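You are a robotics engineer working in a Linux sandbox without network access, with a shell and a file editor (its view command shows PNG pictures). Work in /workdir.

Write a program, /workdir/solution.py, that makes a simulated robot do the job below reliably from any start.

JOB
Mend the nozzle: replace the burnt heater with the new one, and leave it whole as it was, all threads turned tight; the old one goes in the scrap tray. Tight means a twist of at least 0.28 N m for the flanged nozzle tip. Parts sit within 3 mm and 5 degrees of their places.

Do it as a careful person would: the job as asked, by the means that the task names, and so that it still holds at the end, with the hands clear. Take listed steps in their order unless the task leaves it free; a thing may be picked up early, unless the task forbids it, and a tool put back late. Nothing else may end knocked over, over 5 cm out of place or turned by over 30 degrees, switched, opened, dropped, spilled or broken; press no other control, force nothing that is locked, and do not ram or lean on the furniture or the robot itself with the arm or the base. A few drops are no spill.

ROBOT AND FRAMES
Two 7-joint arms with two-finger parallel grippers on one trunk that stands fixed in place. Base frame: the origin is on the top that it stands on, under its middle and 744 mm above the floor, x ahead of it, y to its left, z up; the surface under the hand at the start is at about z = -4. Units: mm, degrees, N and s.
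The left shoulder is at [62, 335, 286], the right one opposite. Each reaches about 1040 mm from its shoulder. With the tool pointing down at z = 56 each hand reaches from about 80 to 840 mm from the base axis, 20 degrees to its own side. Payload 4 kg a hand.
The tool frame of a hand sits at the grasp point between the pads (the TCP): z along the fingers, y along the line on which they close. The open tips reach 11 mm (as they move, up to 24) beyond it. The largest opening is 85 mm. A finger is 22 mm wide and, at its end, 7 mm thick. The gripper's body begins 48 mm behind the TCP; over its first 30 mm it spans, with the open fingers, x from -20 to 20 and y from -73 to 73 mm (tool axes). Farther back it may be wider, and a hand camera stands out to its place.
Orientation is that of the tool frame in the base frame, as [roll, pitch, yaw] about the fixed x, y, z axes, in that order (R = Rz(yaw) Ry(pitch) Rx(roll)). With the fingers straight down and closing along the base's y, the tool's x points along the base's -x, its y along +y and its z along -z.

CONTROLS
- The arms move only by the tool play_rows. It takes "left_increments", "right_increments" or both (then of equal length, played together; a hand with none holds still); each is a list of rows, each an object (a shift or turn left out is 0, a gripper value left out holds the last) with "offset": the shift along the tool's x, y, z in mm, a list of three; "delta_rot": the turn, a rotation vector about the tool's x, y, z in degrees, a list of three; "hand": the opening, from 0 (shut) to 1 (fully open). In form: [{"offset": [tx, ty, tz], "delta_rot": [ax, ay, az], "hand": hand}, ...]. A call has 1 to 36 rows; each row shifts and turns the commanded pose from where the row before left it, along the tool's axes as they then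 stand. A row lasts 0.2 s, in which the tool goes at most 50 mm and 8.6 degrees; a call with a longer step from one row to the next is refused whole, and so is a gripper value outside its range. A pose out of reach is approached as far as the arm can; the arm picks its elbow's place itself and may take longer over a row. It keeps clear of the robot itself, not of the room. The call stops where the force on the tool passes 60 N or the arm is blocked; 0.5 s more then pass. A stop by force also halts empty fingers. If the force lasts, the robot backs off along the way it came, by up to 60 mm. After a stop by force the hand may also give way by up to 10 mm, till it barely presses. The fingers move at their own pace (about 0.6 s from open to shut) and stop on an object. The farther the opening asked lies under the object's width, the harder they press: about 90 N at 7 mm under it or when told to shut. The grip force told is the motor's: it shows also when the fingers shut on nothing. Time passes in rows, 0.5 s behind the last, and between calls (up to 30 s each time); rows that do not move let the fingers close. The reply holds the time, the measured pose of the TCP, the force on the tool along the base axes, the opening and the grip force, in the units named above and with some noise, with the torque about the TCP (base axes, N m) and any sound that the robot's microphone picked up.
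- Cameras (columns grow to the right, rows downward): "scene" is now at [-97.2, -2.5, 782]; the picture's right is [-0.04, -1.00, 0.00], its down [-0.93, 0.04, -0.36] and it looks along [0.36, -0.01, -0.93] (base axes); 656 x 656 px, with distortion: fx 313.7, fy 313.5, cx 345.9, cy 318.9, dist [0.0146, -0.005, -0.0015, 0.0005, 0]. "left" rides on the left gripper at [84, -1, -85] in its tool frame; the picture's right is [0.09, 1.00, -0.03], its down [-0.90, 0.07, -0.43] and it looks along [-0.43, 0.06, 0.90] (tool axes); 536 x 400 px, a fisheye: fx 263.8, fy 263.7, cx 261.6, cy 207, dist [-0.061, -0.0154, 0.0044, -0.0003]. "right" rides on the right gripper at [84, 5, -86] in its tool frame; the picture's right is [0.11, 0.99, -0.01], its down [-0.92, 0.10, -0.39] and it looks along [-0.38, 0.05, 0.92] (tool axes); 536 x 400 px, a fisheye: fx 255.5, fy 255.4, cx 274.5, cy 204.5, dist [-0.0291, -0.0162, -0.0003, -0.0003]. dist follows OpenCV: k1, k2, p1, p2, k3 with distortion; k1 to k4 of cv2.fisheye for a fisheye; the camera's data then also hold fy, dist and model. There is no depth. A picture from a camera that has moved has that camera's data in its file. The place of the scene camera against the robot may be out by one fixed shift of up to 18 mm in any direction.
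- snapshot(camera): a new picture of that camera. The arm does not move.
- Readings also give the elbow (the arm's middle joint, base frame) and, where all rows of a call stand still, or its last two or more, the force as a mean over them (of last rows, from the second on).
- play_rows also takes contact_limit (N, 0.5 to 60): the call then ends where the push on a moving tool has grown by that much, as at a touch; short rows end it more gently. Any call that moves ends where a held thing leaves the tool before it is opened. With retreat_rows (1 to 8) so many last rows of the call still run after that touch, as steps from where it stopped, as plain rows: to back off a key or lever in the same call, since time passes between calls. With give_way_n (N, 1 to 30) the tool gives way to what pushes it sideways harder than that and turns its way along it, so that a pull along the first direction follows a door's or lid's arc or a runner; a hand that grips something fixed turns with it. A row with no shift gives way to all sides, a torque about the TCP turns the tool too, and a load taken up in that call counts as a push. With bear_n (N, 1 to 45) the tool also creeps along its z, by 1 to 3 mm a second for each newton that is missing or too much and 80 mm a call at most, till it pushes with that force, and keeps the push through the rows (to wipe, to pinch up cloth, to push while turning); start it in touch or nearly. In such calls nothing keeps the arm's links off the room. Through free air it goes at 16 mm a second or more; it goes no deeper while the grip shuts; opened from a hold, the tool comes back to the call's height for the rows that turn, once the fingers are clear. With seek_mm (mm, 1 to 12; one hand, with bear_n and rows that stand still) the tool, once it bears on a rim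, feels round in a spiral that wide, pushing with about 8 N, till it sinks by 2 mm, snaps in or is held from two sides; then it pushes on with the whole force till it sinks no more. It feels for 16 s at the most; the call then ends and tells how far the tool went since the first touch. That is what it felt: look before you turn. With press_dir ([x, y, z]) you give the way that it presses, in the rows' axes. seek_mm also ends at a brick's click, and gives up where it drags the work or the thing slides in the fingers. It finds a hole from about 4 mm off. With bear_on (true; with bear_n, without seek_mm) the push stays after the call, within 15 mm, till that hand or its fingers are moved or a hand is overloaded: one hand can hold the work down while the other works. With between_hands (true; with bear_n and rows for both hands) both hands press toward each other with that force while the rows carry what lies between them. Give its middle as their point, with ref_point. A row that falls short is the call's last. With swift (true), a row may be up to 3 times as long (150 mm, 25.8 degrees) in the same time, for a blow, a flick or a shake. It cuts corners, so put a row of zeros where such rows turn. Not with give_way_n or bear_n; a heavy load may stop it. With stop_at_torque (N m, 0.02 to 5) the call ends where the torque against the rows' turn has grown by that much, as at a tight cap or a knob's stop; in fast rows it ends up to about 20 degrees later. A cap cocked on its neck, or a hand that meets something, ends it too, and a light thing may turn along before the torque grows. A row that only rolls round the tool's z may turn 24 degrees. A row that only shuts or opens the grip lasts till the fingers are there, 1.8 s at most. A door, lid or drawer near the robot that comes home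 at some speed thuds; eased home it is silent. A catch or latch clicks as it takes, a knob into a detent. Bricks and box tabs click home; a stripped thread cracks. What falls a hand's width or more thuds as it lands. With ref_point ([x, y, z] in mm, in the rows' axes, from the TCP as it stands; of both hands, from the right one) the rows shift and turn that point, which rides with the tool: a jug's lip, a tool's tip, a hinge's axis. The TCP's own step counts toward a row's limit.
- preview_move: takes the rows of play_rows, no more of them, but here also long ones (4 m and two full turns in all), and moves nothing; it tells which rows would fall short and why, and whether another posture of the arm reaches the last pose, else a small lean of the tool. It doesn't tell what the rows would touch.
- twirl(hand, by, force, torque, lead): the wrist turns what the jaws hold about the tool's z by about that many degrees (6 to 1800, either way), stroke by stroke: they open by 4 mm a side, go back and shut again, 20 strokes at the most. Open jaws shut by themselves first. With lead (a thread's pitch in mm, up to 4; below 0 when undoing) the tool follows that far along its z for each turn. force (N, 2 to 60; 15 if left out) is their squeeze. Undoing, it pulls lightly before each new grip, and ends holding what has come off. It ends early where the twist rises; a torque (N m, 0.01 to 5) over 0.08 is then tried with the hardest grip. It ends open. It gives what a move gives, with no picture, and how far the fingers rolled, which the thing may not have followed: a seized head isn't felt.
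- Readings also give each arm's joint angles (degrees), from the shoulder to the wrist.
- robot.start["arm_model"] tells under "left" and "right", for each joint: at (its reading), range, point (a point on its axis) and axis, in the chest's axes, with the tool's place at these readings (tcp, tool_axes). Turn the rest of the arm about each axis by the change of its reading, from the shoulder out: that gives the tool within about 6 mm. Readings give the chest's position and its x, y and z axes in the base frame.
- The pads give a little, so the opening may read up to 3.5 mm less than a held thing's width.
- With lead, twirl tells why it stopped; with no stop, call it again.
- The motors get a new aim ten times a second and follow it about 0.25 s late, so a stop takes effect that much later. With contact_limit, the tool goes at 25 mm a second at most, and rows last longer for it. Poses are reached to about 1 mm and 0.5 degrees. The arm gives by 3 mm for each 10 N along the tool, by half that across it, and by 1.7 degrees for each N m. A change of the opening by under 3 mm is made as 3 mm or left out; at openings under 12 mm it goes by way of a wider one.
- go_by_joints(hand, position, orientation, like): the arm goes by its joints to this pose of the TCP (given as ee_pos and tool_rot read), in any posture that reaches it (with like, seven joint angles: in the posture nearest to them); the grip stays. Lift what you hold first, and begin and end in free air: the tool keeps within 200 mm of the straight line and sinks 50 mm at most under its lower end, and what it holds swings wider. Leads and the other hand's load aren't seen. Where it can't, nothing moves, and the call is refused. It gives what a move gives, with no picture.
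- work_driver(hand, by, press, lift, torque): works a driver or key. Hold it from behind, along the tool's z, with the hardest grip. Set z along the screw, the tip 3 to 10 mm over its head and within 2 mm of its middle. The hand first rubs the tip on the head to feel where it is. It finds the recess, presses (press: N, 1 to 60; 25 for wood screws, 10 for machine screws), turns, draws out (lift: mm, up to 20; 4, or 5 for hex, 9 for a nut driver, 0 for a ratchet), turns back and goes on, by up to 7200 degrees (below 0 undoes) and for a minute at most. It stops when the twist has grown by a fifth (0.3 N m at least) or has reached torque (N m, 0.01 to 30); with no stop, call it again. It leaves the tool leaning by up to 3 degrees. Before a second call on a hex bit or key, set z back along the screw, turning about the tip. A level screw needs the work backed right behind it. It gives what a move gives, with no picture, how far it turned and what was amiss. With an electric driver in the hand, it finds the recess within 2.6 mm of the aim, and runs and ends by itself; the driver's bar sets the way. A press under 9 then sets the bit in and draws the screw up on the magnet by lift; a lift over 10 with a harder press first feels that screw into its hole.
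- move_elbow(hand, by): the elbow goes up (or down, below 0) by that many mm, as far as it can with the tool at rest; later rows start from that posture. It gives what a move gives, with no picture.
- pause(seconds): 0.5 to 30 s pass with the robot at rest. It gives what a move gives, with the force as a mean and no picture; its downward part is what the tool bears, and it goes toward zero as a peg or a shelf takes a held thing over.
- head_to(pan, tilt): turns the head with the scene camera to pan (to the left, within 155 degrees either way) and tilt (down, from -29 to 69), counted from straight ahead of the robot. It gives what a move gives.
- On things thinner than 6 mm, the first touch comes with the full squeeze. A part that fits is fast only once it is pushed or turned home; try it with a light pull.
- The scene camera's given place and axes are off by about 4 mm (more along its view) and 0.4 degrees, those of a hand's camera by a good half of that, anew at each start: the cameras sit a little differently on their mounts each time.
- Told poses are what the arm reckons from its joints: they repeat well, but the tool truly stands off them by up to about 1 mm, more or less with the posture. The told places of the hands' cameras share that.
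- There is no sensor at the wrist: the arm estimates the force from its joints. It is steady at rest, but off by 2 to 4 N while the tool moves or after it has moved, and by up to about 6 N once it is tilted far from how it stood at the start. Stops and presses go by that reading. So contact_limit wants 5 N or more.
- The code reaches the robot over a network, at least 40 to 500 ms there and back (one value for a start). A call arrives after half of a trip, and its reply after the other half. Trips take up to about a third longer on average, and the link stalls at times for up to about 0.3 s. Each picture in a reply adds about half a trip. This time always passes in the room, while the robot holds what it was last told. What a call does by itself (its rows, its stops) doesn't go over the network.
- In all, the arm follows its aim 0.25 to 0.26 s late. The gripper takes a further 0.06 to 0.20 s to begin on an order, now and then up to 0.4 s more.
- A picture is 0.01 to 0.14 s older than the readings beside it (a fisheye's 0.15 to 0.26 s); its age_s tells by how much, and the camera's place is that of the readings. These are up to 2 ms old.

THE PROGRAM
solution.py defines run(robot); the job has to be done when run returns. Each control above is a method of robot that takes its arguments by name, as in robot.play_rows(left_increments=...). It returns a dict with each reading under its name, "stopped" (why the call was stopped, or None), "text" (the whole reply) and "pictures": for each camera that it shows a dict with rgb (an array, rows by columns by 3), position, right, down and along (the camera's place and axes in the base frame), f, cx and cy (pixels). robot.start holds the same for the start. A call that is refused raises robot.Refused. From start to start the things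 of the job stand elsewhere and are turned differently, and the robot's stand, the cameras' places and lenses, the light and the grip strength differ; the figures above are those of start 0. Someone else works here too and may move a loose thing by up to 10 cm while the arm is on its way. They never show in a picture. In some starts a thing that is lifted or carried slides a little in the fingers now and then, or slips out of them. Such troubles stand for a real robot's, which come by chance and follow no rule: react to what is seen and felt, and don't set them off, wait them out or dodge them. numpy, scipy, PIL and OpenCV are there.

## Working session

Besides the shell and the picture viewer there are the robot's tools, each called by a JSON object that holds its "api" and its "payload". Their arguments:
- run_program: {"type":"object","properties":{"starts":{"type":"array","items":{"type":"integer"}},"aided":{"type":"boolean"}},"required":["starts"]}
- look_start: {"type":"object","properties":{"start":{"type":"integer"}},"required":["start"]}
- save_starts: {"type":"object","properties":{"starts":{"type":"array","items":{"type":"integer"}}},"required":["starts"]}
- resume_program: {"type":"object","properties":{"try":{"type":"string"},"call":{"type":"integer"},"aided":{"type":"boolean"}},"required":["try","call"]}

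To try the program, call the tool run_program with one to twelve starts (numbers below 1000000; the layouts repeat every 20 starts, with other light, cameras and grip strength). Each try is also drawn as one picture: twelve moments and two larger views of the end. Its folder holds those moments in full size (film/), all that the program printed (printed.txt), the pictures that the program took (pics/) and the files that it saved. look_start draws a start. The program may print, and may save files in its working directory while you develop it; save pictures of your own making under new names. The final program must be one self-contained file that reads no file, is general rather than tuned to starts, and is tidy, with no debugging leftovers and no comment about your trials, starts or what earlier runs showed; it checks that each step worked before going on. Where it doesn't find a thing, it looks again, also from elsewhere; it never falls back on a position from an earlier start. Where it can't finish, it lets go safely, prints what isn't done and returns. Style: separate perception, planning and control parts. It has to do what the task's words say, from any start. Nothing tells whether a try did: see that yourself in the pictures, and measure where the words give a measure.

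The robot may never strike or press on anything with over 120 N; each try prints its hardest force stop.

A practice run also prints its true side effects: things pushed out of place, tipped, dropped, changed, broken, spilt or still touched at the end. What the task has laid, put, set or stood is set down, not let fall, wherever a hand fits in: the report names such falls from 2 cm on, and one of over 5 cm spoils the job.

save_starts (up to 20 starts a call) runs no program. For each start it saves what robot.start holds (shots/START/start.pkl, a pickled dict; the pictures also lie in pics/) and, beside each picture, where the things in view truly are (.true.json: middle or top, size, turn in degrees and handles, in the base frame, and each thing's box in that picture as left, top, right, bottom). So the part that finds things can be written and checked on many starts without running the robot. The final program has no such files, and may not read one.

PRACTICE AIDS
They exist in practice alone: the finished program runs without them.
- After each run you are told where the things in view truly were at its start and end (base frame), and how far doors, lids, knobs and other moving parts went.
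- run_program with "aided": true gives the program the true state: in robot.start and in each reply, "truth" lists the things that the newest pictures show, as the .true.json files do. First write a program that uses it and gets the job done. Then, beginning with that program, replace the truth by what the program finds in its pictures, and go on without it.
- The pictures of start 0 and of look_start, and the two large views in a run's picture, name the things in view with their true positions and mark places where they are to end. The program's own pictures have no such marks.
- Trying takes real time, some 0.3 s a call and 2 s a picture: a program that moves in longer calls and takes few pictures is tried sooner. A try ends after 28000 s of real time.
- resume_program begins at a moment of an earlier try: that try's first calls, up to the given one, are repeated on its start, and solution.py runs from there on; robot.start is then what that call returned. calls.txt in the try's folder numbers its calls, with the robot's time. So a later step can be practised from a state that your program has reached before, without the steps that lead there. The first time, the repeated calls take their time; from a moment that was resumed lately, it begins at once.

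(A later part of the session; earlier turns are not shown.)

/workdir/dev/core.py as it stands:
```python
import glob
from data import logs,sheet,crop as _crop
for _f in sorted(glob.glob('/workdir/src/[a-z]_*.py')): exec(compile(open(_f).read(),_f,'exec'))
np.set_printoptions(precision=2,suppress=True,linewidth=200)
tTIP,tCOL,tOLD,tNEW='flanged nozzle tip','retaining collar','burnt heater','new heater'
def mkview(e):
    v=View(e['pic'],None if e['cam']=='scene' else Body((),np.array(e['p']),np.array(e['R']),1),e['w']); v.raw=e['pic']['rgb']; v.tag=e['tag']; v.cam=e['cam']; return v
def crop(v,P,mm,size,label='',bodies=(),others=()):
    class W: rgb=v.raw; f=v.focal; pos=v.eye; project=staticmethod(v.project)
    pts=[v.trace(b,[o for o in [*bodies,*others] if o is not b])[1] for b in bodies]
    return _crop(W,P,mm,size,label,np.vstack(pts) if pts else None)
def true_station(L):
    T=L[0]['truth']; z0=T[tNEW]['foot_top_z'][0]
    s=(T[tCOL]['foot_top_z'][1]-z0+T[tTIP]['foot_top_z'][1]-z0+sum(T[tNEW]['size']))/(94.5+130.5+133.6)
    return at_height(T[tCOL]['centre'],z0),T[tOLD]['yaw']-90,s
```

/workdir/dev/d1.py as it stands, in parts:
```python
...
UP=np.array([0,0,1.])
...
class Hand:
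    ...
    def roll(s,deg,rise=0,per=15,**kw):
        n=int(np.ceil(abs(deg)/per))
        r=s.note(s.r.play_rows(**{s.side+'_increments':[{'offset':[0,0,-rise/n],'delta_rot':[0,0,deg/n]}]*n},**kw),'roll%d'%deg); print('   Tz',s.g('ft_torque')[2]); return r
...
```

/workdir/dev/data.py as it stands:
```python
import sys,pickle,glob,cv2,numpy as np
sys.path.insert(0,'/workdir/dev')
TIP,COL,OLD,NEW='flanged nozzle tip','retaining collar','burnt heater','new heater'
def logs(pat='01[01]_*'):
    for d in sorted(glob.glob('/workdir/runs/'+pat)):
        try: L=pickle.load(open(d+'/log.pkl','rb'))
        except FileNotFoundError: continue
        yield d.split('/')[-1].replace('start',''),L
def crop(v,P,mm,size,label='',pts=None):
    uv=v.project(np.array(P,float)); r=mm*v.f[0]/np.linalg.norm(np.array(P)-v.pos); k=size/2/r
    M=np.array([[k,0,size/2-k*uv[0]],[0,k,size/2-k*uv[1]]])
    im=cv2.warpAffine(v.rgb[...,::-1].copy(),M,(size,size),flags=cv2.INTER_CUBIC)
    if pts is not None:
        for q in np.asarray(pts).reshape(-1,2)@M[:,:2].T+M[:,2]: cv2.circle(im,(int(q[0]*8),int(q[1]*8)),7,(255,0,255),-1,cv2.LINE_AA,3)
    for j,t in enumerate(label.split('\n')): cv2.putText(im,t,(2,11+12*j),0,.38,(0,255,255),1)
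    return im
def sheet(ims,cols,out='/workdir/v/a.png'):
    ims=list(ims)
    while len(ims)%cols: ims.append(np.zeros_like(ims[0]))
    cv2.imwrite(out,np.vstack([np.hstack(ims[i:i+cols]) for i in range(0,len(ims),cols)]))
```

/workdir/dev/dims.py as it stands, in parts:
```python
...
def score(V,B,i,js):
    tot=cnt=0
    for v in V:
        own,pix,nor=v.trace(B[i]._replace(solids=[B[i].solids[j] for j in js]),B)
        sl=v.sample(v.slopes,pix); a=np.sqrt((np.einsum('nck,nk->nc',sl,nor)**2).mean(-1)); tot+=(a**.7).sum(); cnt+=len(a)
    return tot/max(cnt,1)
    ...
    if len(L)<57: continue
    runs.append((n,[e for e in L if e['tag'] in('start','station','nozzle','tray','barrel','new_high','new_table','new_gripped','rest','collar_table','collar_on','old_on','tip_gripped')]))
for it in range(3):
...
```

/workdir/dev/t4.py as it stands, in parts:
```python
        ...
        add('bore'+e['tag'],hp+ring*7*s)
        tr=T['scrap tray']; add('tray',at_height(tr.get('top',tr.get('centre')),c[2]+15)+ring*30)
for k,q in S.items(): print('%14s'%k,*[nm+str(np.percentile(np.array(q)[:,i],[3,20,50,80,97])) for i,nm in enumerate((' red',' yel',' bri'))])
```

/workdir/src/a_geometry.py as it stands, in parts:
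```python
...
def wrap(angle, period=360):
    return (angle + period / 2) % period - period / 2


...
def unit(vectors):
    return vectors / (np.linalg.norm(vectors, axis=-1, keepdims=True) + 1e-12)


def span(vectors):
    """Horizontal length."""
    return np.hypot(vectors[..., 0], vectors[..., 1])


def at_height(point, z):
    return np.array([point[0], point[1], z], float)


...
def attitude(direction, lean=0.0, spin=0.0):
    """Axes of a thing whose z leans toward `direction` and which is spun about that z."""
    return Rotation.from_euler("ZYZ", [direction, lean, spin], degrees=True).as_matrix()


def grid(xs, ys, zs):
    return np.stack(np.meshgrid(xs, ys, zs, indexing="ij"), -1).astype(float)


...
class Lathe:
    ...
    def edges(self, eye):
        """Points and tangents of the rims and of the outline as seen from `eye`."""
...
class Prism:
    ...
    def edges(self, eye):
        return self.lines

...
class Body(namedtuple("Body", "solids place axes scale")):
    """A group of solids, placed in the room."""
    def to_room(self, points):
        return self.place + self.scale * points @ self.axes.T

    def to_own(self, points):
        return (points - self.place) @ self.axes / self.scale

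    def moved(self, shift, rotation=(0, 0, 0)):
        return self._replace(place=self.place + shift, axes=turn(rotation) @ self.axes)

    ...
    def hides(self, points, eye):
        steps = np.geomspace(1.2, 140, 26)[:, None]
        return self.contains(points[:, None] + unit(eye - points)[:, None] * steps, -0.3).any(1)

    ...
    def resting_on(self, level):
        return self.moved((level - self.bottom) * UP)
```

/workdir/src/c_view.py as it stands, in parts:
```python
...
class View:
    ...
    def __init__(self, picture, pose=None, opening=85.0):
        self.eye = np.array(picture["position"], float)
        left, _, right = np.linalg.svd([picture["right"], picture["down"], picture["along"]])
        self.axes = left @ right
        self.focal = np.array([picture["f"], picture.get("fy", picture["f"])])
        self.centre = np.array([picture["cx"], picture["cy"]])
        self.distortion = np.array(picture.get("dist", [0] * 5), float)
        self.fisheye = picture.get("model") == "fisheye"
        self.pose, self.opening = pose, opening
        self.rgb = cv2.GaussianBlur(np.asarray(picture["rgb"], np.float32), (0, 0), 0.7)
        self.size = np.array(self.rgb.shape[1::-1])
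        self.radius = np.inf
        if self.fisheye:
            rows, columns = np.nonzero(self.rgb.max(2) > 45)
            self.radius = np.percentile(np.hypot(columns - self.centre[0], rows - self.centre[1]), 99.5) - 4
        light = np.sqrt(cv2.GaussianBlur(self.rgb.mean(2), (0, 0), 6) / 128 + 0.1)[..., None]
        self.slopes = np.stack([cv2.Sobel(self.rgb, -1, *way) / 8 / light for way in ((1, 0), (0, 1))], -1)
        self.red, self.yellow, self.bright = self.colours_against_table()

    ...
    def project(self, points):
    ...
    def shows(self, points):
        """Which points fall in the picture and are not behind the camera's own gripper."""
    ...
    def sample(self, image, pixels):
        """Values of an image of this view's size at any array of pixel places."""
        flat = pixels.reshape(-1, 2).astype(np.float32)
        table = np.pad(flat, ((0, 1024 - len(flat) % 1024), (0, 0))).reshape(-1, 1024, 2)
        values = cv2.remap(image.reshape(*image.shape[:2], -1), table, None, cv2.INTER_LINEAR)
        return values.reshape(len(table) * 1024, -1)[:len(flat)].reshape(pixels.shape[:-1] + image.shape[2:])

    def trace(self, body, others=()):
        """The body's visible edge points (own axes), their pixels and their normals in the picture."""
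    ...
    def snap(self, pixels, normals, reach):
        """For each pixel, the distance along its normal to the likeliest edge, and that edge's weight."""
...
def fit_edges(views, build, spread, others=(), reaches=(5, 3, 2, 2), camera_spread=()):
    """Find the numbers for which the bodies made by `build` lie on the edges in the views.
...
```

View /workdir/v/a.png

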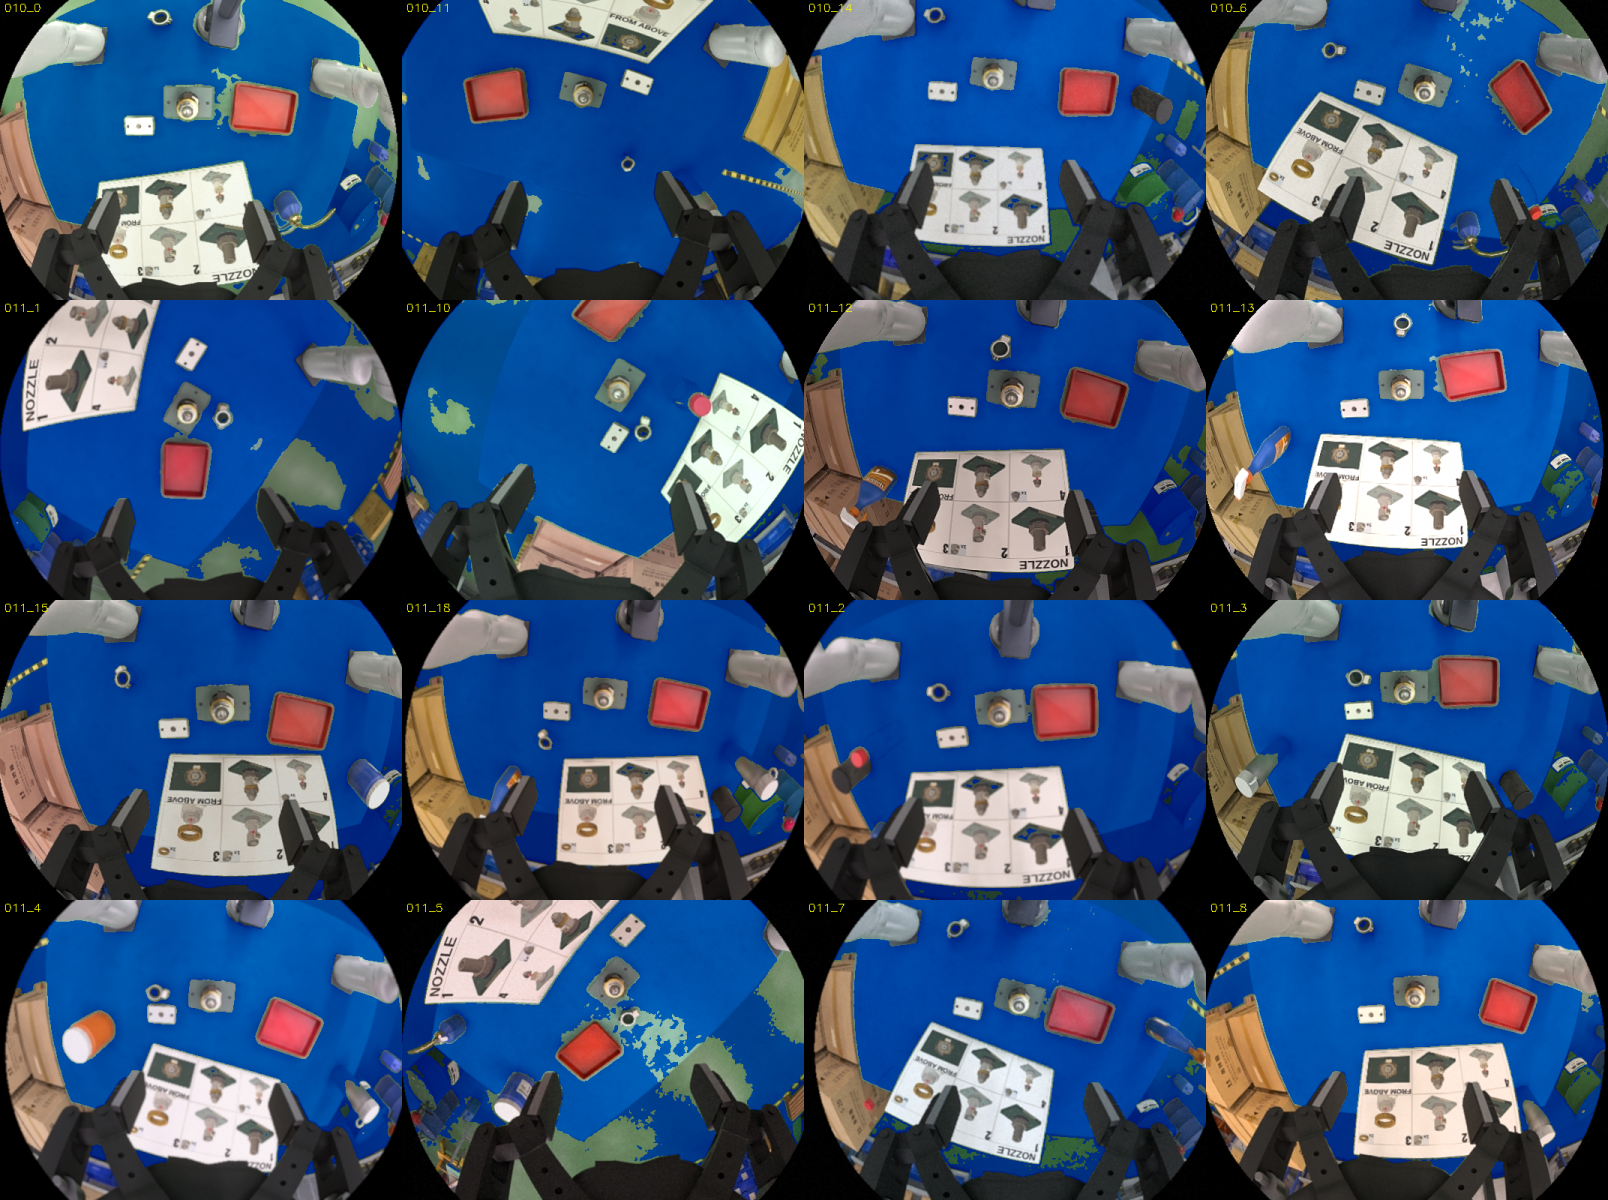

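```bash
cd /workdir && cat > src/d_find.py <<'E'


def edge_support(views, body, others=()):
    """The share of a body's visible edges that the pictures confirm, and how many points that rests on."""
    found = []
    for view in views:
        _, pixels, normals = view.trace(body, others)
        offset, weight = view.snap(pixels, normals, 1.5)
        found.extend(weight * np.exp(-0.5 * offset ** 2))
    return np.sum(found) / (len(found) + 10), len(found)


def ramp(values, low, high):
    return np.clip((values - low) / (high - low), 0, 1)


def steel(view):
    return (ramp(view.bright, 0.05, 0.45) * ramp(view.red, 0.06, 0.16) * ramp(view.red, 0.7, 0.55)
            * ramp(view.yellow, 0.25, 0.1))


def brass(view):
    return ramp(view.yellow, 0.08, 0.35) * ramp(view.red, 0.12, 0.28) * ramp(view.red, 0.95, 0.75)


def soot(view):
    return ramp(view.bright, -0.3, -0.7) * ramp(view.red, 0.1, 0.2) * ramp(view.red, 1.0, 0.8)


def scarlet(view):
    return ramp(view.red, 0.6, 0.8) * ramp(view.yellow, 0.35, 0.2)


def bare_table(view):
    """Where the picture surely shows the green table or the green floor beyond it."""
    green = ((view.red < 0.09) & (view.red > -0.25) & (np.abs(view.yellow - 0.12) < 0.28) & (view.bright > -1.1)
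             & ((view.slopes ** 2).sum(-1).mean(-1) < 36))
    labels, _ = ndimage.label(ndimage.binary_erosion(ndimage.median_filter(green, 3)))
    return ((labels > 0) & (np.bincount(labels.ravel())[labels] > 1500)).astype(np.float32)


def from_above(views, cue, points, refine=lambda plan: plan):
    """A cue on a level grid of points: its mean over the views that show each point."""
    total, count = 0, 0
    for view in views:
        shown = view.shows(points)
        total = total + shown * refine(shown * view.sample(cue(view), view.project(points)))
        count = count + shown
    return total / np.maximum(count, min(2, len(views)))


def blobs(size):
    """A filter that answers to spots of about this many cells in radius."""
    def refine(plan):
        spot = ndimage.gaussian_filter(plan, 0.7 * size) - 1.2 * ndimage.gaussian_filter(plan, 2 * size)
        return np.sqrt(np.maximum(spot, 0))
    return refine


def peaks(score, apart, count):
    """Indices of the highest local maxima."""
    found = np.argwhere((score == ndimage.maximum_filter(score, apart)) & (score > 0))
    return sorted(map(tuple, found), key=lambda index: -score[index])[:count]


class Station:
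    """The bolted barrel on its plate, and the rest for the tip beside it."""

    def __init__(self, place, front, scale):
        self.place, self.front, self.scale, self.table = place, front, scale, place[2]
        self.barrel = Body(BARREL, place, attitude(front), scale)
        self.rest = Body(REST, place + self.barrel.axes @ REST_OFFSET, self.barrel.axes, 1.0)
        self.heater, self.collar, self.tip = (
            Body(solids, place + height * scale * UP, self.barrel.axes, scale)
            for solids, height in ((HEATER, 63.1), (COLLAR, 88.6), (ROUND_TIP, 104.5)))
        self.whole = [self.barrel, self.rest, self.heater, self.collar, self.tip]

    def changed(self, by):
        return Station(self.place + by[:3], self.front + by[3], self.scale + by[4])

    def fitted(self, views, reaches, height_spread=8.0):
        """This station fitted to views of one hand's camera, and that camera's mounting error."""
        numbers = fit_edges(views, lambda by: self.changed(by).whole, [8, 8, height_spread, 5, 0.04],
                            reaches=reaches, camera_spread=CAMERA_SPREAD)
        return self.changed(numbers), numbers[5:]


CAMERA_SPREAD = (1.5, 1.5, 3, 0.25, 0.25, 0.25)


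def find_station(views, hand_views):
    """Find the brass collar with the white rest at its side. None if the edges confirm no such pair."""
    cell = 5
    points = grid(np.arange(-50, 850, cell), np.arange(-600, 600, cell), [0])[:, :, 0]
    collar = from_above(views, brass, points + 85 * UP, blobs(22 / cell))
    rest = from_above(views, steel, points + 10 * UP, blobs(25 / cell))
    plate = from_above(hand_views, lambda view: (1 - bare_table(view)) * ramp(view.bright, 0.35, 0.2), points + 5 * UP)
    rim = grid([-1, 0, 1], [-1, -0.5, 0.5, 1], [0]).reshape(-1, 3)[[0, 1, 2, 3, 4, 7, 8, 9, 10, 11]]

    def at_offset(plan, offset):
        return np.roll(plan, -np.round(offset[:2] / cell).astype(int), (0, 1))

    fronts, scores = np.arange(0, 360, 3), []
    for axes in map(attitude, fronts):
        contrast = np.mean([at_offset(plate, axes @ (way * [28, 48, 0])) - at_offset(plate, axes @ (way * [55, 75, 0]))
                            for way in rim], 0)
        scores.append(collar * at_offset(rest, axes @ REST_OFFSET) * np.maximum(contrast, 0))
    best, best_support = None, 0.3
    for k, i, j in peaks(np.array(scores), (5, 9, 9), 4):
        station, error = Station(points[i, j] - 4 * UP, fronts[k], 1.0).fitted(hand_views, (8, 6, 4, 3, 2, 2))
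        corrected = [view.corrected(error) for view in hand_views]
        support = min(edge_support(corrected, body, station.whole)[0] * gain
                      for body, gain in ((station.rest, 1), (station.barrel._replace(solids=[PLATE]), 1.5)))
        if support > best_support:
            best, best_support = station, support
    return best


Tray = namedtuple("Tray", "place axes half")


def find_tray(views, table):
    """The red tray: the middle of its floor, its axes and its half sides. None if it is not seen whole."""
    cell = 3
    points = grid(np.arange(-150, 950, cell), np.arange(-650, 650, cell), [table + 22])[:, :, 0]
    labels, _ = ndimage.label(ndimage.binary_fill_holes(from_above(views, scarlet, points) > 0.55))
    sizes = np.bincount(labels.ravel())
    for label in np.argsort(-sizes[1:])[:3] + 1:
        middle, sides, angle = cv2.minAreaRect(points[labels == label][:, :2].astype(np.float32))
        if 95 < min(sides) < 150 and 135 < max(sides) < 200 and sizes[label] * cell ** 2 > 0.7 * np.prod(sides):
            return Tray(at_height(middle, table + 4), attitude(angle), np.array(sides) / 2)
    return None


class HeightMap:
    """How high things reach over each cell of the table: all that no view has seen past."""

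    CELL = 8
    CORNER = np.array([-260, -700])
    POINTS = grid(np.arange(-260, 1000, CELL), np.arange(-700, 700, CELL), [0])[:, :, 0]

    def __init__(self, table):
        self.levels = table + np.arange(8, 300, 12)
        self.voxels = self.POINTS[:, :, None] + self.levels[:, None] * UP
        self.filled = np.ones(self.voxels.shape[:3], bool)
        self.table = table

    def carve(self, view, low_things):
        """Clear what lies before bare table, before the tray or before the given things."""
        free = np.maximum(bare_table(view), ndimage.binary_erosion(silhouettes(view, low_things)))
        points = self.voxels[self.filled]
        self.filled[self.filled] = ~(view.shows(points) & (view.sample(free, view.project(points)) > 0.9))

    def heights(self):
        return np.where(self.filled, self.levels + 6, self.table).max(2)


def silhouettes(view, bodies):
    mask = np.zeros(view.rgb.shape[:2], np.uint8)
    for body in bodies:
        for solid in body.solids:
            points = body.to_room(solid.edges(body.to_own(view.eye))[0])
            if view.shows(points).any():
                cv2.fillConvexPoly(mask, cv2.convexHull(view.project(points).round().astype(np.int32)), 1)
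    return mask
E
cat > dev/t6.py <<'E'
from core import *
import sys,time
ims=[]
for n,L in logs():
    c,f,s=true_station(L); V=[mkview(e) for e in L if e['tag'] in('start','survey')]; T=L[0]['truth']
    t=time.time(); W=V[:7]; st=find_station(W,[v for v in W if v.cam=='left']); t1=time.time()-t
    H=[v for v in V if v.cam!='scene']; tr=find_tray(H,c[2]); q=T['scrap tray']
    print(n,(st.place-c,round(wrap(st.front-f),1).item(),round(st.scale-s,3).item()) if st else None,'%.1fs'%t1,(tr.place-q.get('top',q.get('centre')),tr.half*2,q['size']) if tr else None)
    hm=HeightMap(c[2])
    for v in H: hm.carve(v,[])
    im=cv2.resize(cv2.applyColorMap(np.clip(hm.heights()*.85+8,0,255).astype(np.uint8),cv2.COLORMAP_TURBO),None,fx=2.3,fy=2.3,interpolation=0)
    for e in L: T={**e['truth'],**T}
    for k,t in T.items():
        p=t.get('centre',t.get('top')); P=p+np.array([[1,1,0],[1,-1,0],[-1,-1,0],[-1,1,0]])*np.r_[t['size'][:2],0]/2@attitude(t['yaw']).T
        cv2.polylines(im,[(((P[:,:2]-hm.CORNER)/hm.CELL+.5)[:,::-1]*2.3).astype(np.int32)],True,(255,255,255),1)
    im=im[::-1,::-1].copy(); cv2.putText(im,n,(5,15),0,.5,(0,255,255),1); ims.append(im)
sheet(ims,4)
E
time python dev/t6.py
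```

```text
010_0 (array([ 2.46,  0.32, -0.37]), 0.0, -0.015) 1.7s (array([ 2.55, -4.19,  0.  ]), array([115.94, 180.71]), [156.0, 102.0])
010_11 (array([-0.52,  1.39, -0.65]), 0.6, -0.015) 1.9s (array([ -4.01,  -0.56, -12.  ]), array([120.84, 168.43]), [160.0, 117.0, 32.0])
010_14 (array([-4.44,  0.32, -0.93]), 0.3, 0.028) 1.9s (array([ -2.21,  -1.43, -11.  ]), array([121.57, 171.24]), [165.0, 122.0, 29.0])
010_6 (array([-2.17, -1.96, -0.27]), 0.3, 0.032) 1.9s (array([ -2.2,  -2.1, -12. ]), array([177.6, 120.6]), [171.0, 112.0, 32.0])
011_1 (array([-0.88, -0.43, -0.35]), -0.4, -0.019) 2.0s (array([ -1.8 ,  -1.84, -13.  ]), array([164.4 , 124.45]), [160.0, 120.0, 32.0])
011_10 (array([-4.07, -1.16,  2.16]), -0.1, -0.001) 2.0s (array([ -3.34,  -3.54, -10.  ]), array([120.72, 149.03]), [151.0, 116.0, 28.0])
011_12 (array([1.21, 0.2 , 1.91]), 0.0, 0.004) 1.9s (array([  0.19,  -0.55, -12.  ]), array([165.86, 124.14]), [157.0, 122.0, 32.0])
011_13 (array([-0.35, -3.11, -5.97]), 0.2, 0.02) 1.9s (array([ 0.52, -7.2 ,  0.  ]), array([113.63, 179.33]), [156.0, 101.0])
011_15 (array([ 2.17, -3.93, -0.65]), 0.5, -0.012) 1.3s (array([ -2.53,  -4.47, -10.  ]), array([124.55, 165.77]), [160.0, 121.0, 28.0])
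011_18 (array([-1.68, -2.73,  2.  ]), 0.2, -0.011) 1.8s (array([-0.5,  0.5,  0. ]), array([159., 123.]), [141.0, 107.0])
011_2 (array([-3.33, -2.11,  6.05]), 0.2, -0.015) 1.9s (array([ -2.58,  -0.83, -10.  ]), array([123.97, 158.31]), [153.0, 122.0, 29.0])
011_3 (array([-2.92, -0.89, -2.43]), -0.6, -0.015) 1.3s (array([-1.5, -3. ,  0. ]), array([127.05, 161.22]), [147.0, 115.0])
011_4 (array([-1.62, -0.66, -2.11]), 0.1, 0.023) 2.1s (array([ -1.57,  -1.94, -11.  ]), array([171.57, 124.86]), [165.0, 124.0, 29.0])
011_5 (array([-2.53, -1.02, -3.89]), 0.1, 0.027) 2.1s (array([ -9. ,  -1.5, -11. ]), array([120.48, 156.53]), [154.0, 115.0, 29.0])
011_7 (array([ 0.16, -2.81,  0.64]), 0.1, 0.013) 2.1s (array([ -1.07,  -3.6 , -11.  ]), array([173.22, 115.14]), [167.0, 112.0, 30.0])
011_8 (array([-2.21,  0.27, -1.27]), 0.4, 0.029) 2.0s (array([ -2. ,  -1.5, -11. ]), array([159., 120.]), [148.0, 118.0, 30.0])
real	0m52.485s
user	1m7.365s
sys	0m1.430s
```

View /workdir/v/a.png

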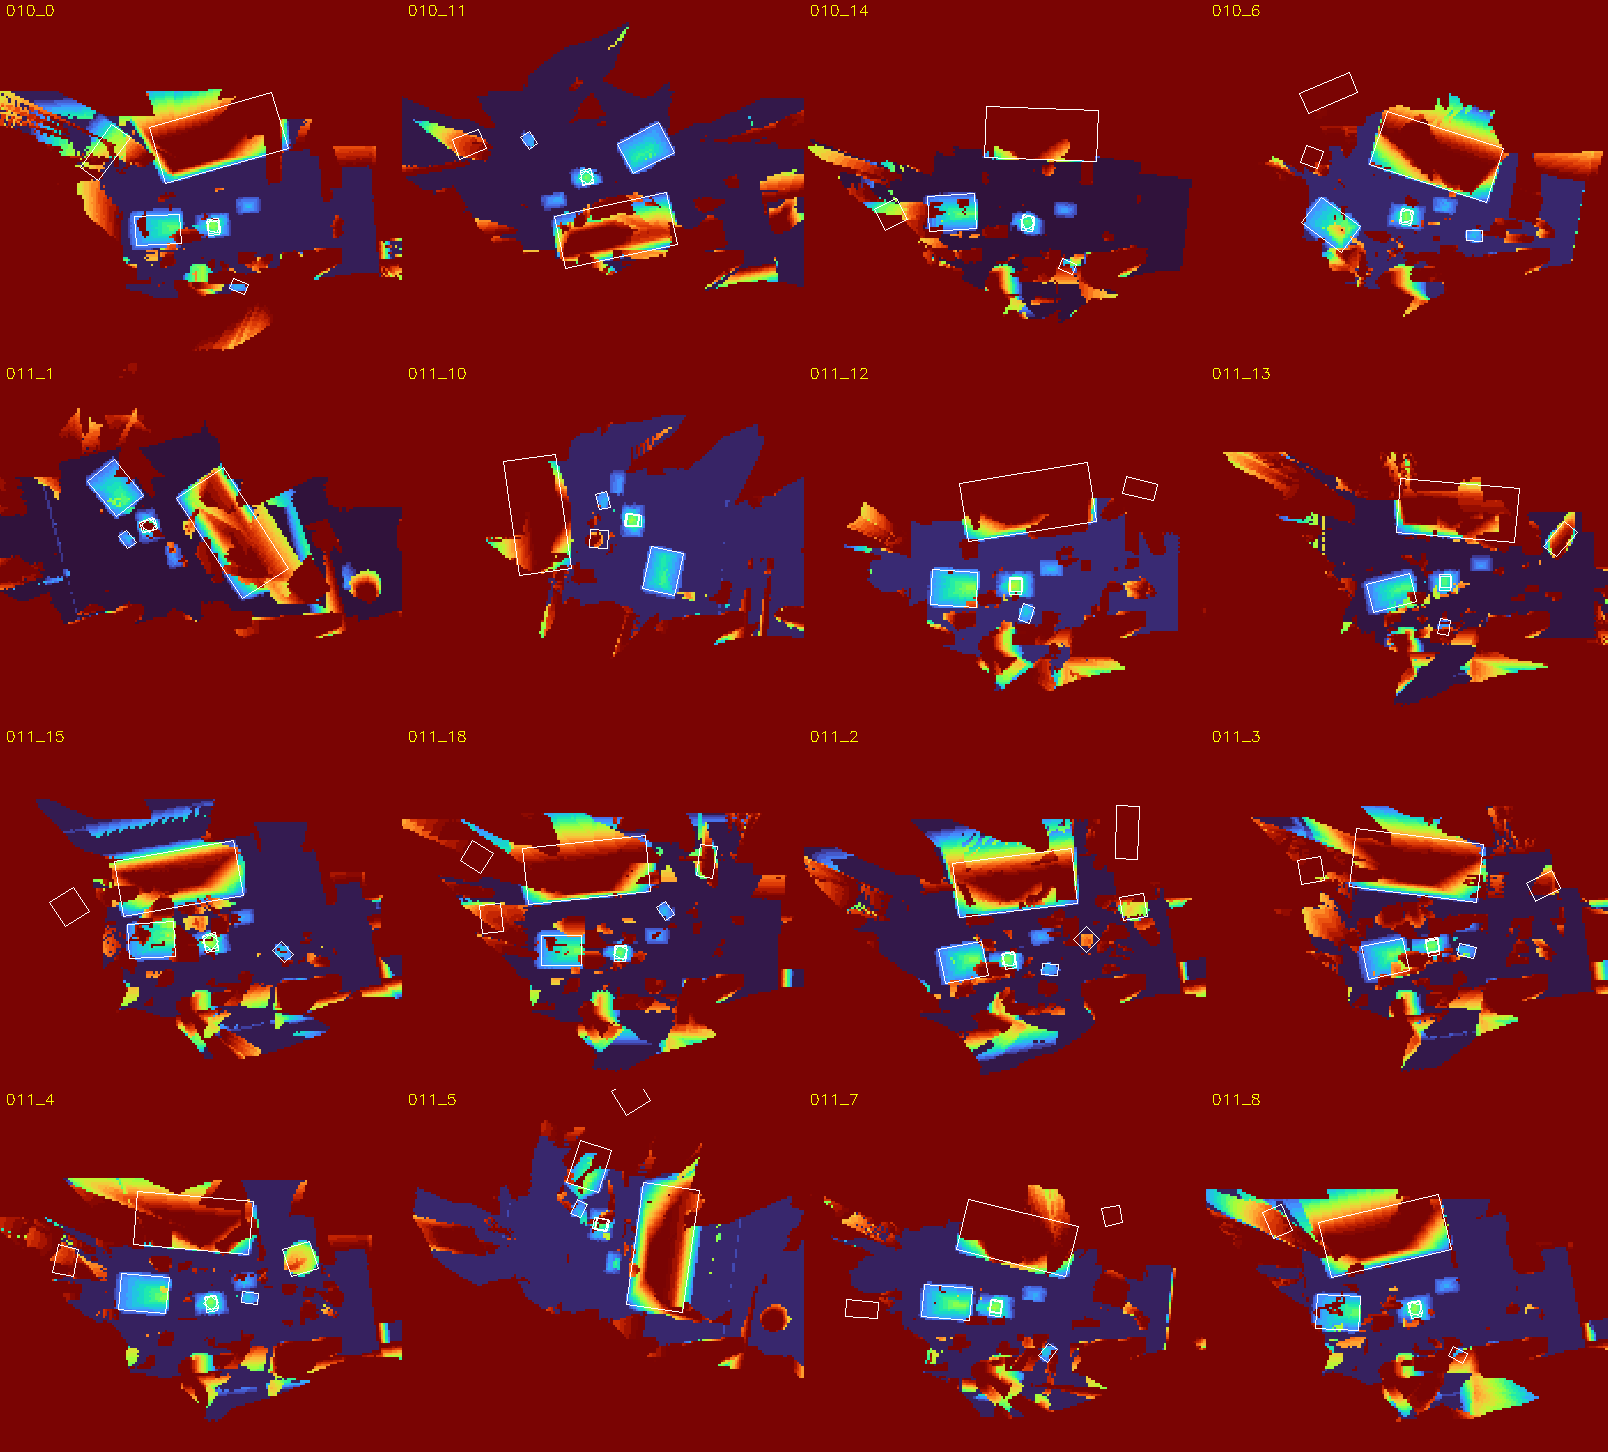

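```bash
cd /workdir && python - <<'E'
s=open('src/c_view.py').read()
s=s.replace('''        self.red, self.yellow''','''        dx, dy = self.slopes[..., 0], self.slopes[..., 1]
        # The edges' direction as a doubled angle, of length near 1 on any clear edge.
        self.lines = (np.stack([dx * dx - dy * dy, 2 * dx * dy], -1).mean(2)
                      / ((dx * dx + dy * dy).mean(2) + 6 ** 2)[..., None])
        self.red, self.yellow''',1)
open('src/c_view.py','w').write(s)
E
cat > src/e_parts.py <<'E'


class Part:
    """A loose part: its look, the (lean, spin) pairs in which it can lie, and where it is thought to be."""

    def __init__(self, name, solids, cue, stances, symmetry):
        self.name, self.solids, self.cue, self.stances, self.symmetry = name, solids, cue, stances, symmetry
        self.body = None


def make_parts():
    heater = [(0, 0), (180, 0), (90, 72), (90, -72), (90, 110), (90, -110)]
    tip = [(0, 0), (107, 0), (107, 30), (38, 0), (38, 30)]
    return (Part("nozzle tip", TIP, steel, tip, 60),
            Part("retaining collar", COLLAR, brass, [(0, 0), (90, 0)], 0),
            Part("burnt heater", HEATER, soot, heater, 360),
            Part("new heater", HEATER, steel, heater, 360))


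def best_views(views, spot, others, count):
    """The nearest views that show a spot unhidden."""
    around = spot + grid([-20, 20], [-20, 20], [0]).reshape(-1, 3)

    def merit(view):
        seen = view.shows(around) & ~np.any([other.hides(around, view.eye) for other in others], 0)
        return seen.mean() ** 2 * unit(view.eye - spot)[2] / np.linalg.norm(view.eye - spot)
    return [view for view in sorted(views, key=merit, reverse=True)[:count] if merit(view) > 0]


def spots_like(part, views, middle, radius, others, heights):
    """Places round `middle` where the views show a small patch of the part's colour, the likeliest first."""
    cell = 4
    steps = np.arange(-radius - 40, radius + 41, cell)
    points = middle + grid(steps, steps, [0])[:, :, 0]

    def cue(view):
        return part.cue(view) * ~ndimage.binary_dilation(silhouettes(view, others), iterations=2)
    score = from_above(views, cue, points, blobs(19 / cell))
    score *= (span(points - middle) < radius) & (heights(points) < middle[2] + 90)
    return [points[index] for index in peaks(score, 9, 4) if score[index] > 0.05]


def sweep(part, views, spot, level, scale):
    """Try the part in all its stances and turns round a spot; the bodies that meet most edges."""
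    shifts = grid(np.arange(-20, 21, 2), np.arange(-20, 21, 2), [0]).reshape(-1, 3)
    found = []
    for lean, spin in part.stances:
        tried = []
        for direction in range(0, 360 if lean else part.symmetry or 1, 15):
            body = Body(part.solids, spot, attitude(direction, lean, spin), scale).resting_on(level)
            score, count = np.zeros(len(shifts)), 1
            for view in views:
                _, pixels, normals = (values[::2] for values in view.trace(body))
                doubled = np.c_[normals[:, 0] ** 2 - normals[:, 1] ** 2, 2 * normals[:, 0] * normals[:, 1]]
                moves = view.project(body.place + shifts) - view.project(body.place)
                score += np.einsum("snk,nk->s", view.sample(view.lines, pixels + moves[:, None]), doubled)
                count += len(pixels)
            tried.append((score.max() / count ** 0.7, body.moved(shifts[score.argmax()])))
        scores = np.array([score for score, _ in tried])
        found += [tried[i] for i in np.flatnonzero(scores == ndimage.maximum_filter(scores, 5, mode="wrap"))]
    return [body for _, body in sorted(found, key=lambda pair: -pair[0])[:6]]


def refine(body, views, others, reaches=(3, 2, 2), firm=False):
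    """Fit a body's pose to the edges. A `firm` body stands flat at the height given."""
    spread = [4, 4, 0.3, 0.1, 0.1, 15] if firm else [4, 4, 2, 4, 4, 15]
    by = fit_edges(views, lambda by: [body.moved(by[:3], by[3:])], spread, others, reaches)
    return body.moved(by[:3], by[3:])


def likeness(part, body, views, others):
    """How well the views confirm the part at this pose, from 0 to 1, by edges and by colour."""
    tints = []
    for view in views:
        _, pixels, normals = view.trace(body, others)
        beside = pixels[:, None] + normals[:, None] * np.array([[-2.0], [0.0], [2.0]])
        tints.extend(view.sample(part.cue(view), beside).max(1))
    return edge_support(views, body, others)[0] * ramp(np.sum(tints) / (len(tints) + 1), 0.03, 0.2)
E
cat > dev/t7.py <<'E'
from core import *
import sys,time
ims=[]
def terr(b,t,s): return (b.place+2.7*b.axes[:,0]*(len(b.solids)==4 and b.solids is HEATER)-t['centre']),round(wrap(b.facing-t['yaw']+90),1).item(),round(b.lean,1).item()
for n,L in logs():
    c,f,s=true_station(L); T=L[0]['truth']
    st,err=Station(c,f,s).fitted([mkview(e) for e in L if e['tag'] in('station','nozzle')],(8,5,3,2,2),.05); s=st.scale
    V=[mkview(e).corrected(err) for e in L if e['tag'] in('survey',) and e['cam']=='left']
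    hm=HeightMap(c[2])
    for v in V: hm.carve(v,[])
    Hh=np.where(np.cumprod(hm.filled,2),hm.levels,0).max(2)
    hf=lambda P:ndimage.map_coordinates(Hh,np.moveaxis((P[...,:2]-hm.CORNER)/hm.CELL,-1,0),order=0,cval=300)
    tip,col,old,new=make_parts(); t=time.time()
    sp=spots_like(new,V,c+33*UP,420,st.whole,hf); out=[]
    for p in sp:
        W=best_views(V,p,st.whole,3); R=[refine(b,W,st.whole) for b in sweep(new,W,p,c[2],s)]; sc=[likeness(new,b,W,st.whole) for b in R]
        out.append((max(sc),R[np.argmax(sc)],sorted(sc)[-2]))
    b=max(out,key=lambda o:o[0])
    print(n,[int(span(p-T[tNEW]['centre'])) for p in sp],np.array([o[0] for o in out]),'2nd %.2f'%b[2],*terr(b[1],T[tNEW],s),'%.1fs'%(time.time()-t))
    for tags,part,name in ((('new_high','new_table'),new,tNEW),(('fallen',),None,None)):
        E=[e for e in L if e['tag'] in tags][-3 if part is None else -2:]
        if not E: continue
        name=E[0]['name']; part={tNEW:new,tCOL:col}[name]; W=[mkview(e).corrected(err) for e in E]; tt=E[-1]['truth'][name]; O=st.whole[:2]
        p=np.array(tt['centre'])+[7,-9,0]
        R=[refine(b,W,O) for b in sweep(part,W,p,tt['foot_top_z'][0],s)]; sc=np.array([likeness(part,b,W,O) for b in R]); o=np.argsort(-sc)
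        print('      ',tags[0],name,sc[o],[round(R[i].lean) for i in o],*terr(R[o[0]],tt,s),tt['tilt'])
        if tags[0]=='fallen': ims+=[crop(v,R[o[0]].place,45,260,n,[R[o[0]]]) for v in W]
sheet(ims,6)
E
time python dev/t7.py
```

```text
010_0 [452, 19, 444, 470] [0.35 0.57 0.3  0.25] 2nd 0.57 [ 0.2  -1.53 -1.34] -0.5 1.0 6.2sTraceback (most recent call last):
  File "/workdir/dev/t7.py", line 23, in <module>
    name=E[0]['name']; part={tNEW:new,tCOL:col}[name]; W=[mkview(e).corrected(err) for e in E]; tt=E[-1]['truth'][name]; O=st.whole[:2]
         ~~~~^^^^^^^^
KeyError: 'name'

real	0m8.140s
user	0m8.817s
sys	0m0.164s
```

View /workdir/v/a.png

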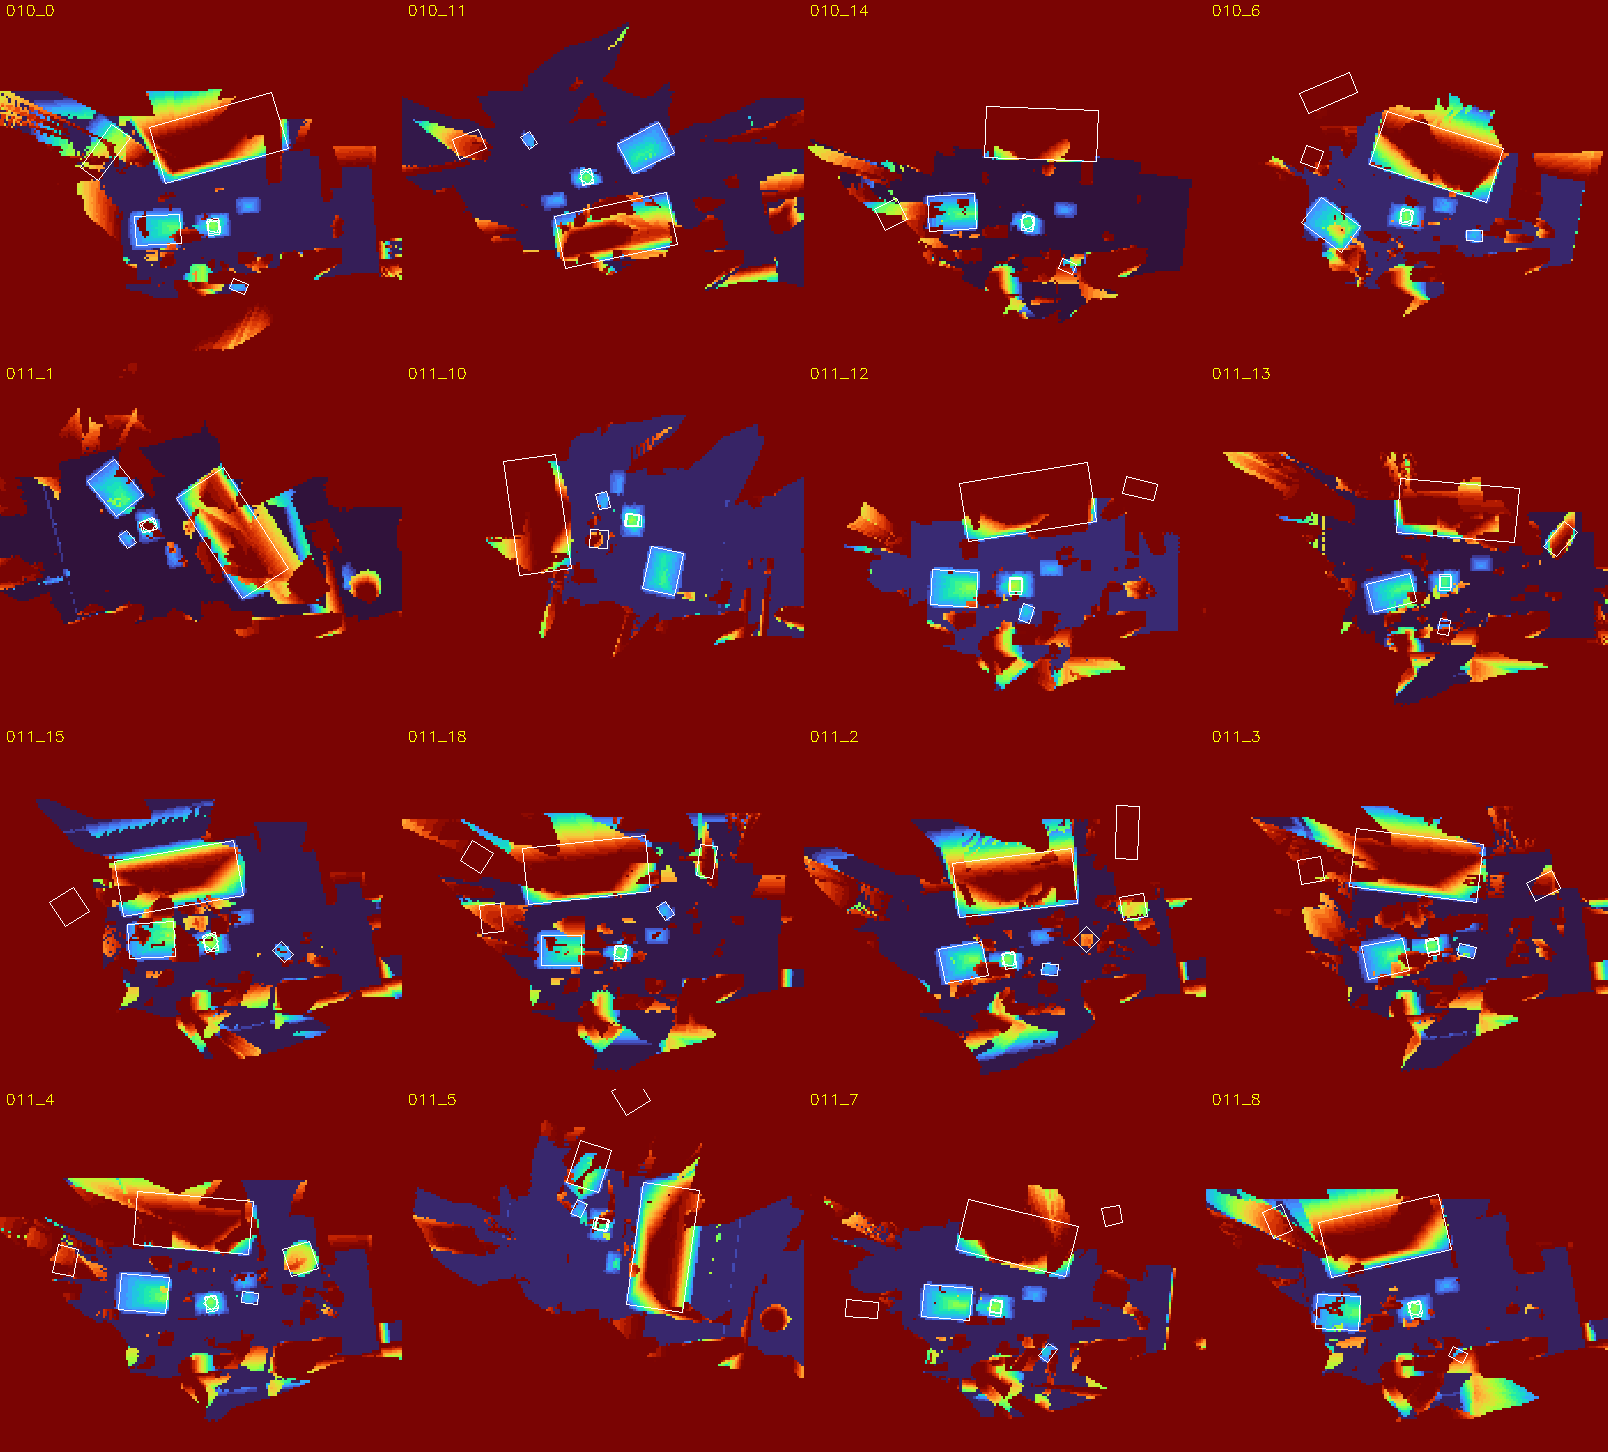

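```bash
cd /workdir && sed -i "s/name=E\[0\]\['name'\]/name=E[0].get('name',tNEW)/" dev/t7.py && time python dev/t7.py
```

```text
010_0 [452, 19, 444, 470] [0.35 0.57 0.3  0.25] 2nd 0.57 [ 0.2  -1.53 -1.34] -0.5 1.0 6.3s
       new_high new heater [0.64 0.64 0.54 0.53 0.49 0.46] [1, 179, 179, 1, 179, 1] [-0.8  -2.03 -0.15] 0.1 1.1 0
010_11 [500, 541, 337, 12] [0.32 0.21 0.33 0.54] 2nd 0.54 [ 0.01 -0.75 -0.37] -0.7 178.3 6.1s
       new_high new heater [0.64 0.62 0.5  0.5  0.49 0.49] [179, 1, 179, 179, 1, 179] [0.75 0.32 0.32] -0.4 179.0 0
010_14 [478, 365, 386, 358] [0.38 0.32 0.3  0.25] 2nd 0.36 [394.1  261.65  -1.9 ] 24.2 88.4 6.5s
       new_high new heater [0.51 0.51 0.51 0.5  0.48 0.47] [1, 179, 1, 179, 1, 179] [ 0.87 -0.98 -0.59] 8.7 0.9 0
010_6 [425, 21, 128, 141] [0.39 0.6  0.44 0.39] 2nd 0.54 [-0.9   0.19 -2.47] -0.2 1.8 6.6s
       new_high new heater [0.71 0.69 0.59 0.56 0.55 0.54] [0, 180, 0, 180, 180, 0] [-0.5  -0.18 -0.28] 0.8 0.2 0
011_1 [15, 243, 335, 294] [0.45 0.32 0.31 0.19] 2nd 0.44 [-1.1  -1.49 -2.22] -3.4 1.5 6.4s
       new_high new heater [0.55 0.53 0.49 0.48 0.48 0.47] [179, 1, 179, 1, 178, 2] [-0.8  -0.64 -0.59] -6.3 179.0 0
       fallen new heater [0.57 0.56 0.46 0.45 0.45 0.44] [1, 179, 180, 0, 1, 179] [ 0.73 -0.62 -1.5 ] -0.3 0.9 0
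011_10 [254, 20, 215, 521] [0.4  0.58 0.39 0.29] 2nd 0.57 [-0.65 -0.88 -0.68] -1.5 2.4 6.0s
       new_high new heater [0.66 0.66 0.53 0.51 0.51 0.5 ] [179, 1, 179, 179, 179, 1] [-0.92 -0.2   0.47] -0.2 179.0 0
011_12 [327, 314, 20, 378] [0.33 0.33 0.66 0.34] 2nd 0.64 [ 0.13 -0.29 -1.56] 0.1 0.9 6.7s
       new_high new heater [0.68 0.68 0.55 0.52 0.5  0.5 ] [180, 0, 1, 180, 0, 180] [ 0.89 -0.17  0.96] -0.2 179.6 0
011_13 [376, 327, 20, 325] [0.33 0.31 0.63 0.29] 2nd 0.62 [ 1.47 -0.69 -2.65] -0.3 0.2 6.7s
       fallen retaining collar [0.87 0.22 0.22 0.2  0.19] [2, 86, 94, 82, 97] [ 1.2  -0.05 -2.23] -174.5 2.1 0
011_15 [560, 23, 340, 449] [0.26 0.57 0.36 0.39] 2nd 0.56 [ 1.07 -1.92  0.78] -0.0 0.9 6.7s
       new_high new heater [0.64 0.62 0.5  0.47 0.46 0.46] [1, 179, 179, 1, 179, 1] [ 0.52 -1.48  0.28] -0.1 1.1 0
011_18 [21, 204, 462, 99] [0.43 0.34 0.3  0.33] 2nd 0.43 [-1.52 -0.67 -3.  ] 0.5 0.2 6.8s
       new_high new heater [0.68 0.66 0.53 0.52 0.51 0.48] [1, 179, 179, 1, 1, 179] [-0.28 -0.23  0.43] -0.0 0.8 0
011_2 [354, 18, 226, 489] [0.33 0.46 0.27 0.23] 2nd 0.44 [ 0.29 -0.09 -0.19] -0.5 2.0 6.7s
       fallen retaining collar [0.66 0.13 0.12 0.12 0.11 0.1 ] [0, 88, 89, 91, 93, 89] [-0.16  0.43 -1.43] 170.1 0.2 0
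011_3 [455, 19, 232, 329] [0.34 0.64 0.39 0.26] 2nd 0.64 [ 0.53 -0.7  -3.44] 1.3 0.8 6.5s
       fallen retaining collar [0.68 0.17 0.12] [1, 90, 91] [-0.22 -0.31 -2.01] 173.0 0.7 0
011_4 [284, 157, 435, 19] [0.19 0.29 0.37 0.43] 2nd 0.43 [ 0.79  1.79 -1.75] 2.7 171.5 6.7s
       new_high new heater [0.58 0.53 0.52 0.51 0.47 0.43] [1, 179, 1, 179, 179, 1] [-1.01 -0.29 -0.89] 6.9 0.6 0
011_5 [461, 362, 17, 268] [0.25 0.4  0.56 0.35] 2nd 0.55 [-0.73  0.67 -3.12] -0.7 1.3 6.6s
       new_high new heater [0.67 0.57 0.53 0.5  0.49 0.48] [1, 179, 1, 179, 179, 1] [-0.22  0.38 -0.71] -0.5 1.0 0
       fallen new heater [0.28 0.28 0.26 0.26 0.26 0.26] [85, 95, 90, 90, 91, 89] [ 7.6  -1.24 -9.89] 5.3 85.4 90
011_7 [20, 270, 486, 280] [0.5  0.35 0.34 0.3 ] 2nd 0.49 [-1.11 -1.1  -0.43] 2.3 176.8 7.0s
       new_high new heater [0.6  0.6  0.55 0.55 0.33 0.28] [0, 180, 179, 1, 89, 85] [-0.72 -1.17  0.49] -6.5 0.4 0
011_8 [515, 381, 433, 366] [0.31 0.32 0.31 0.36] 2nd 0.34 [386.57  48.69  -0.24] 135.8 93.7 7.2s
       new_high new heater [0.65 0.53 0.53 0.53 0.51 0.5 ] [1, 179, 1, 179, 179, 1] [ 0.45 -1.06 -1.44] -0.2 0.6 0
real	2m34.743s
user	2m45.460s
sys	0m1.163s
```

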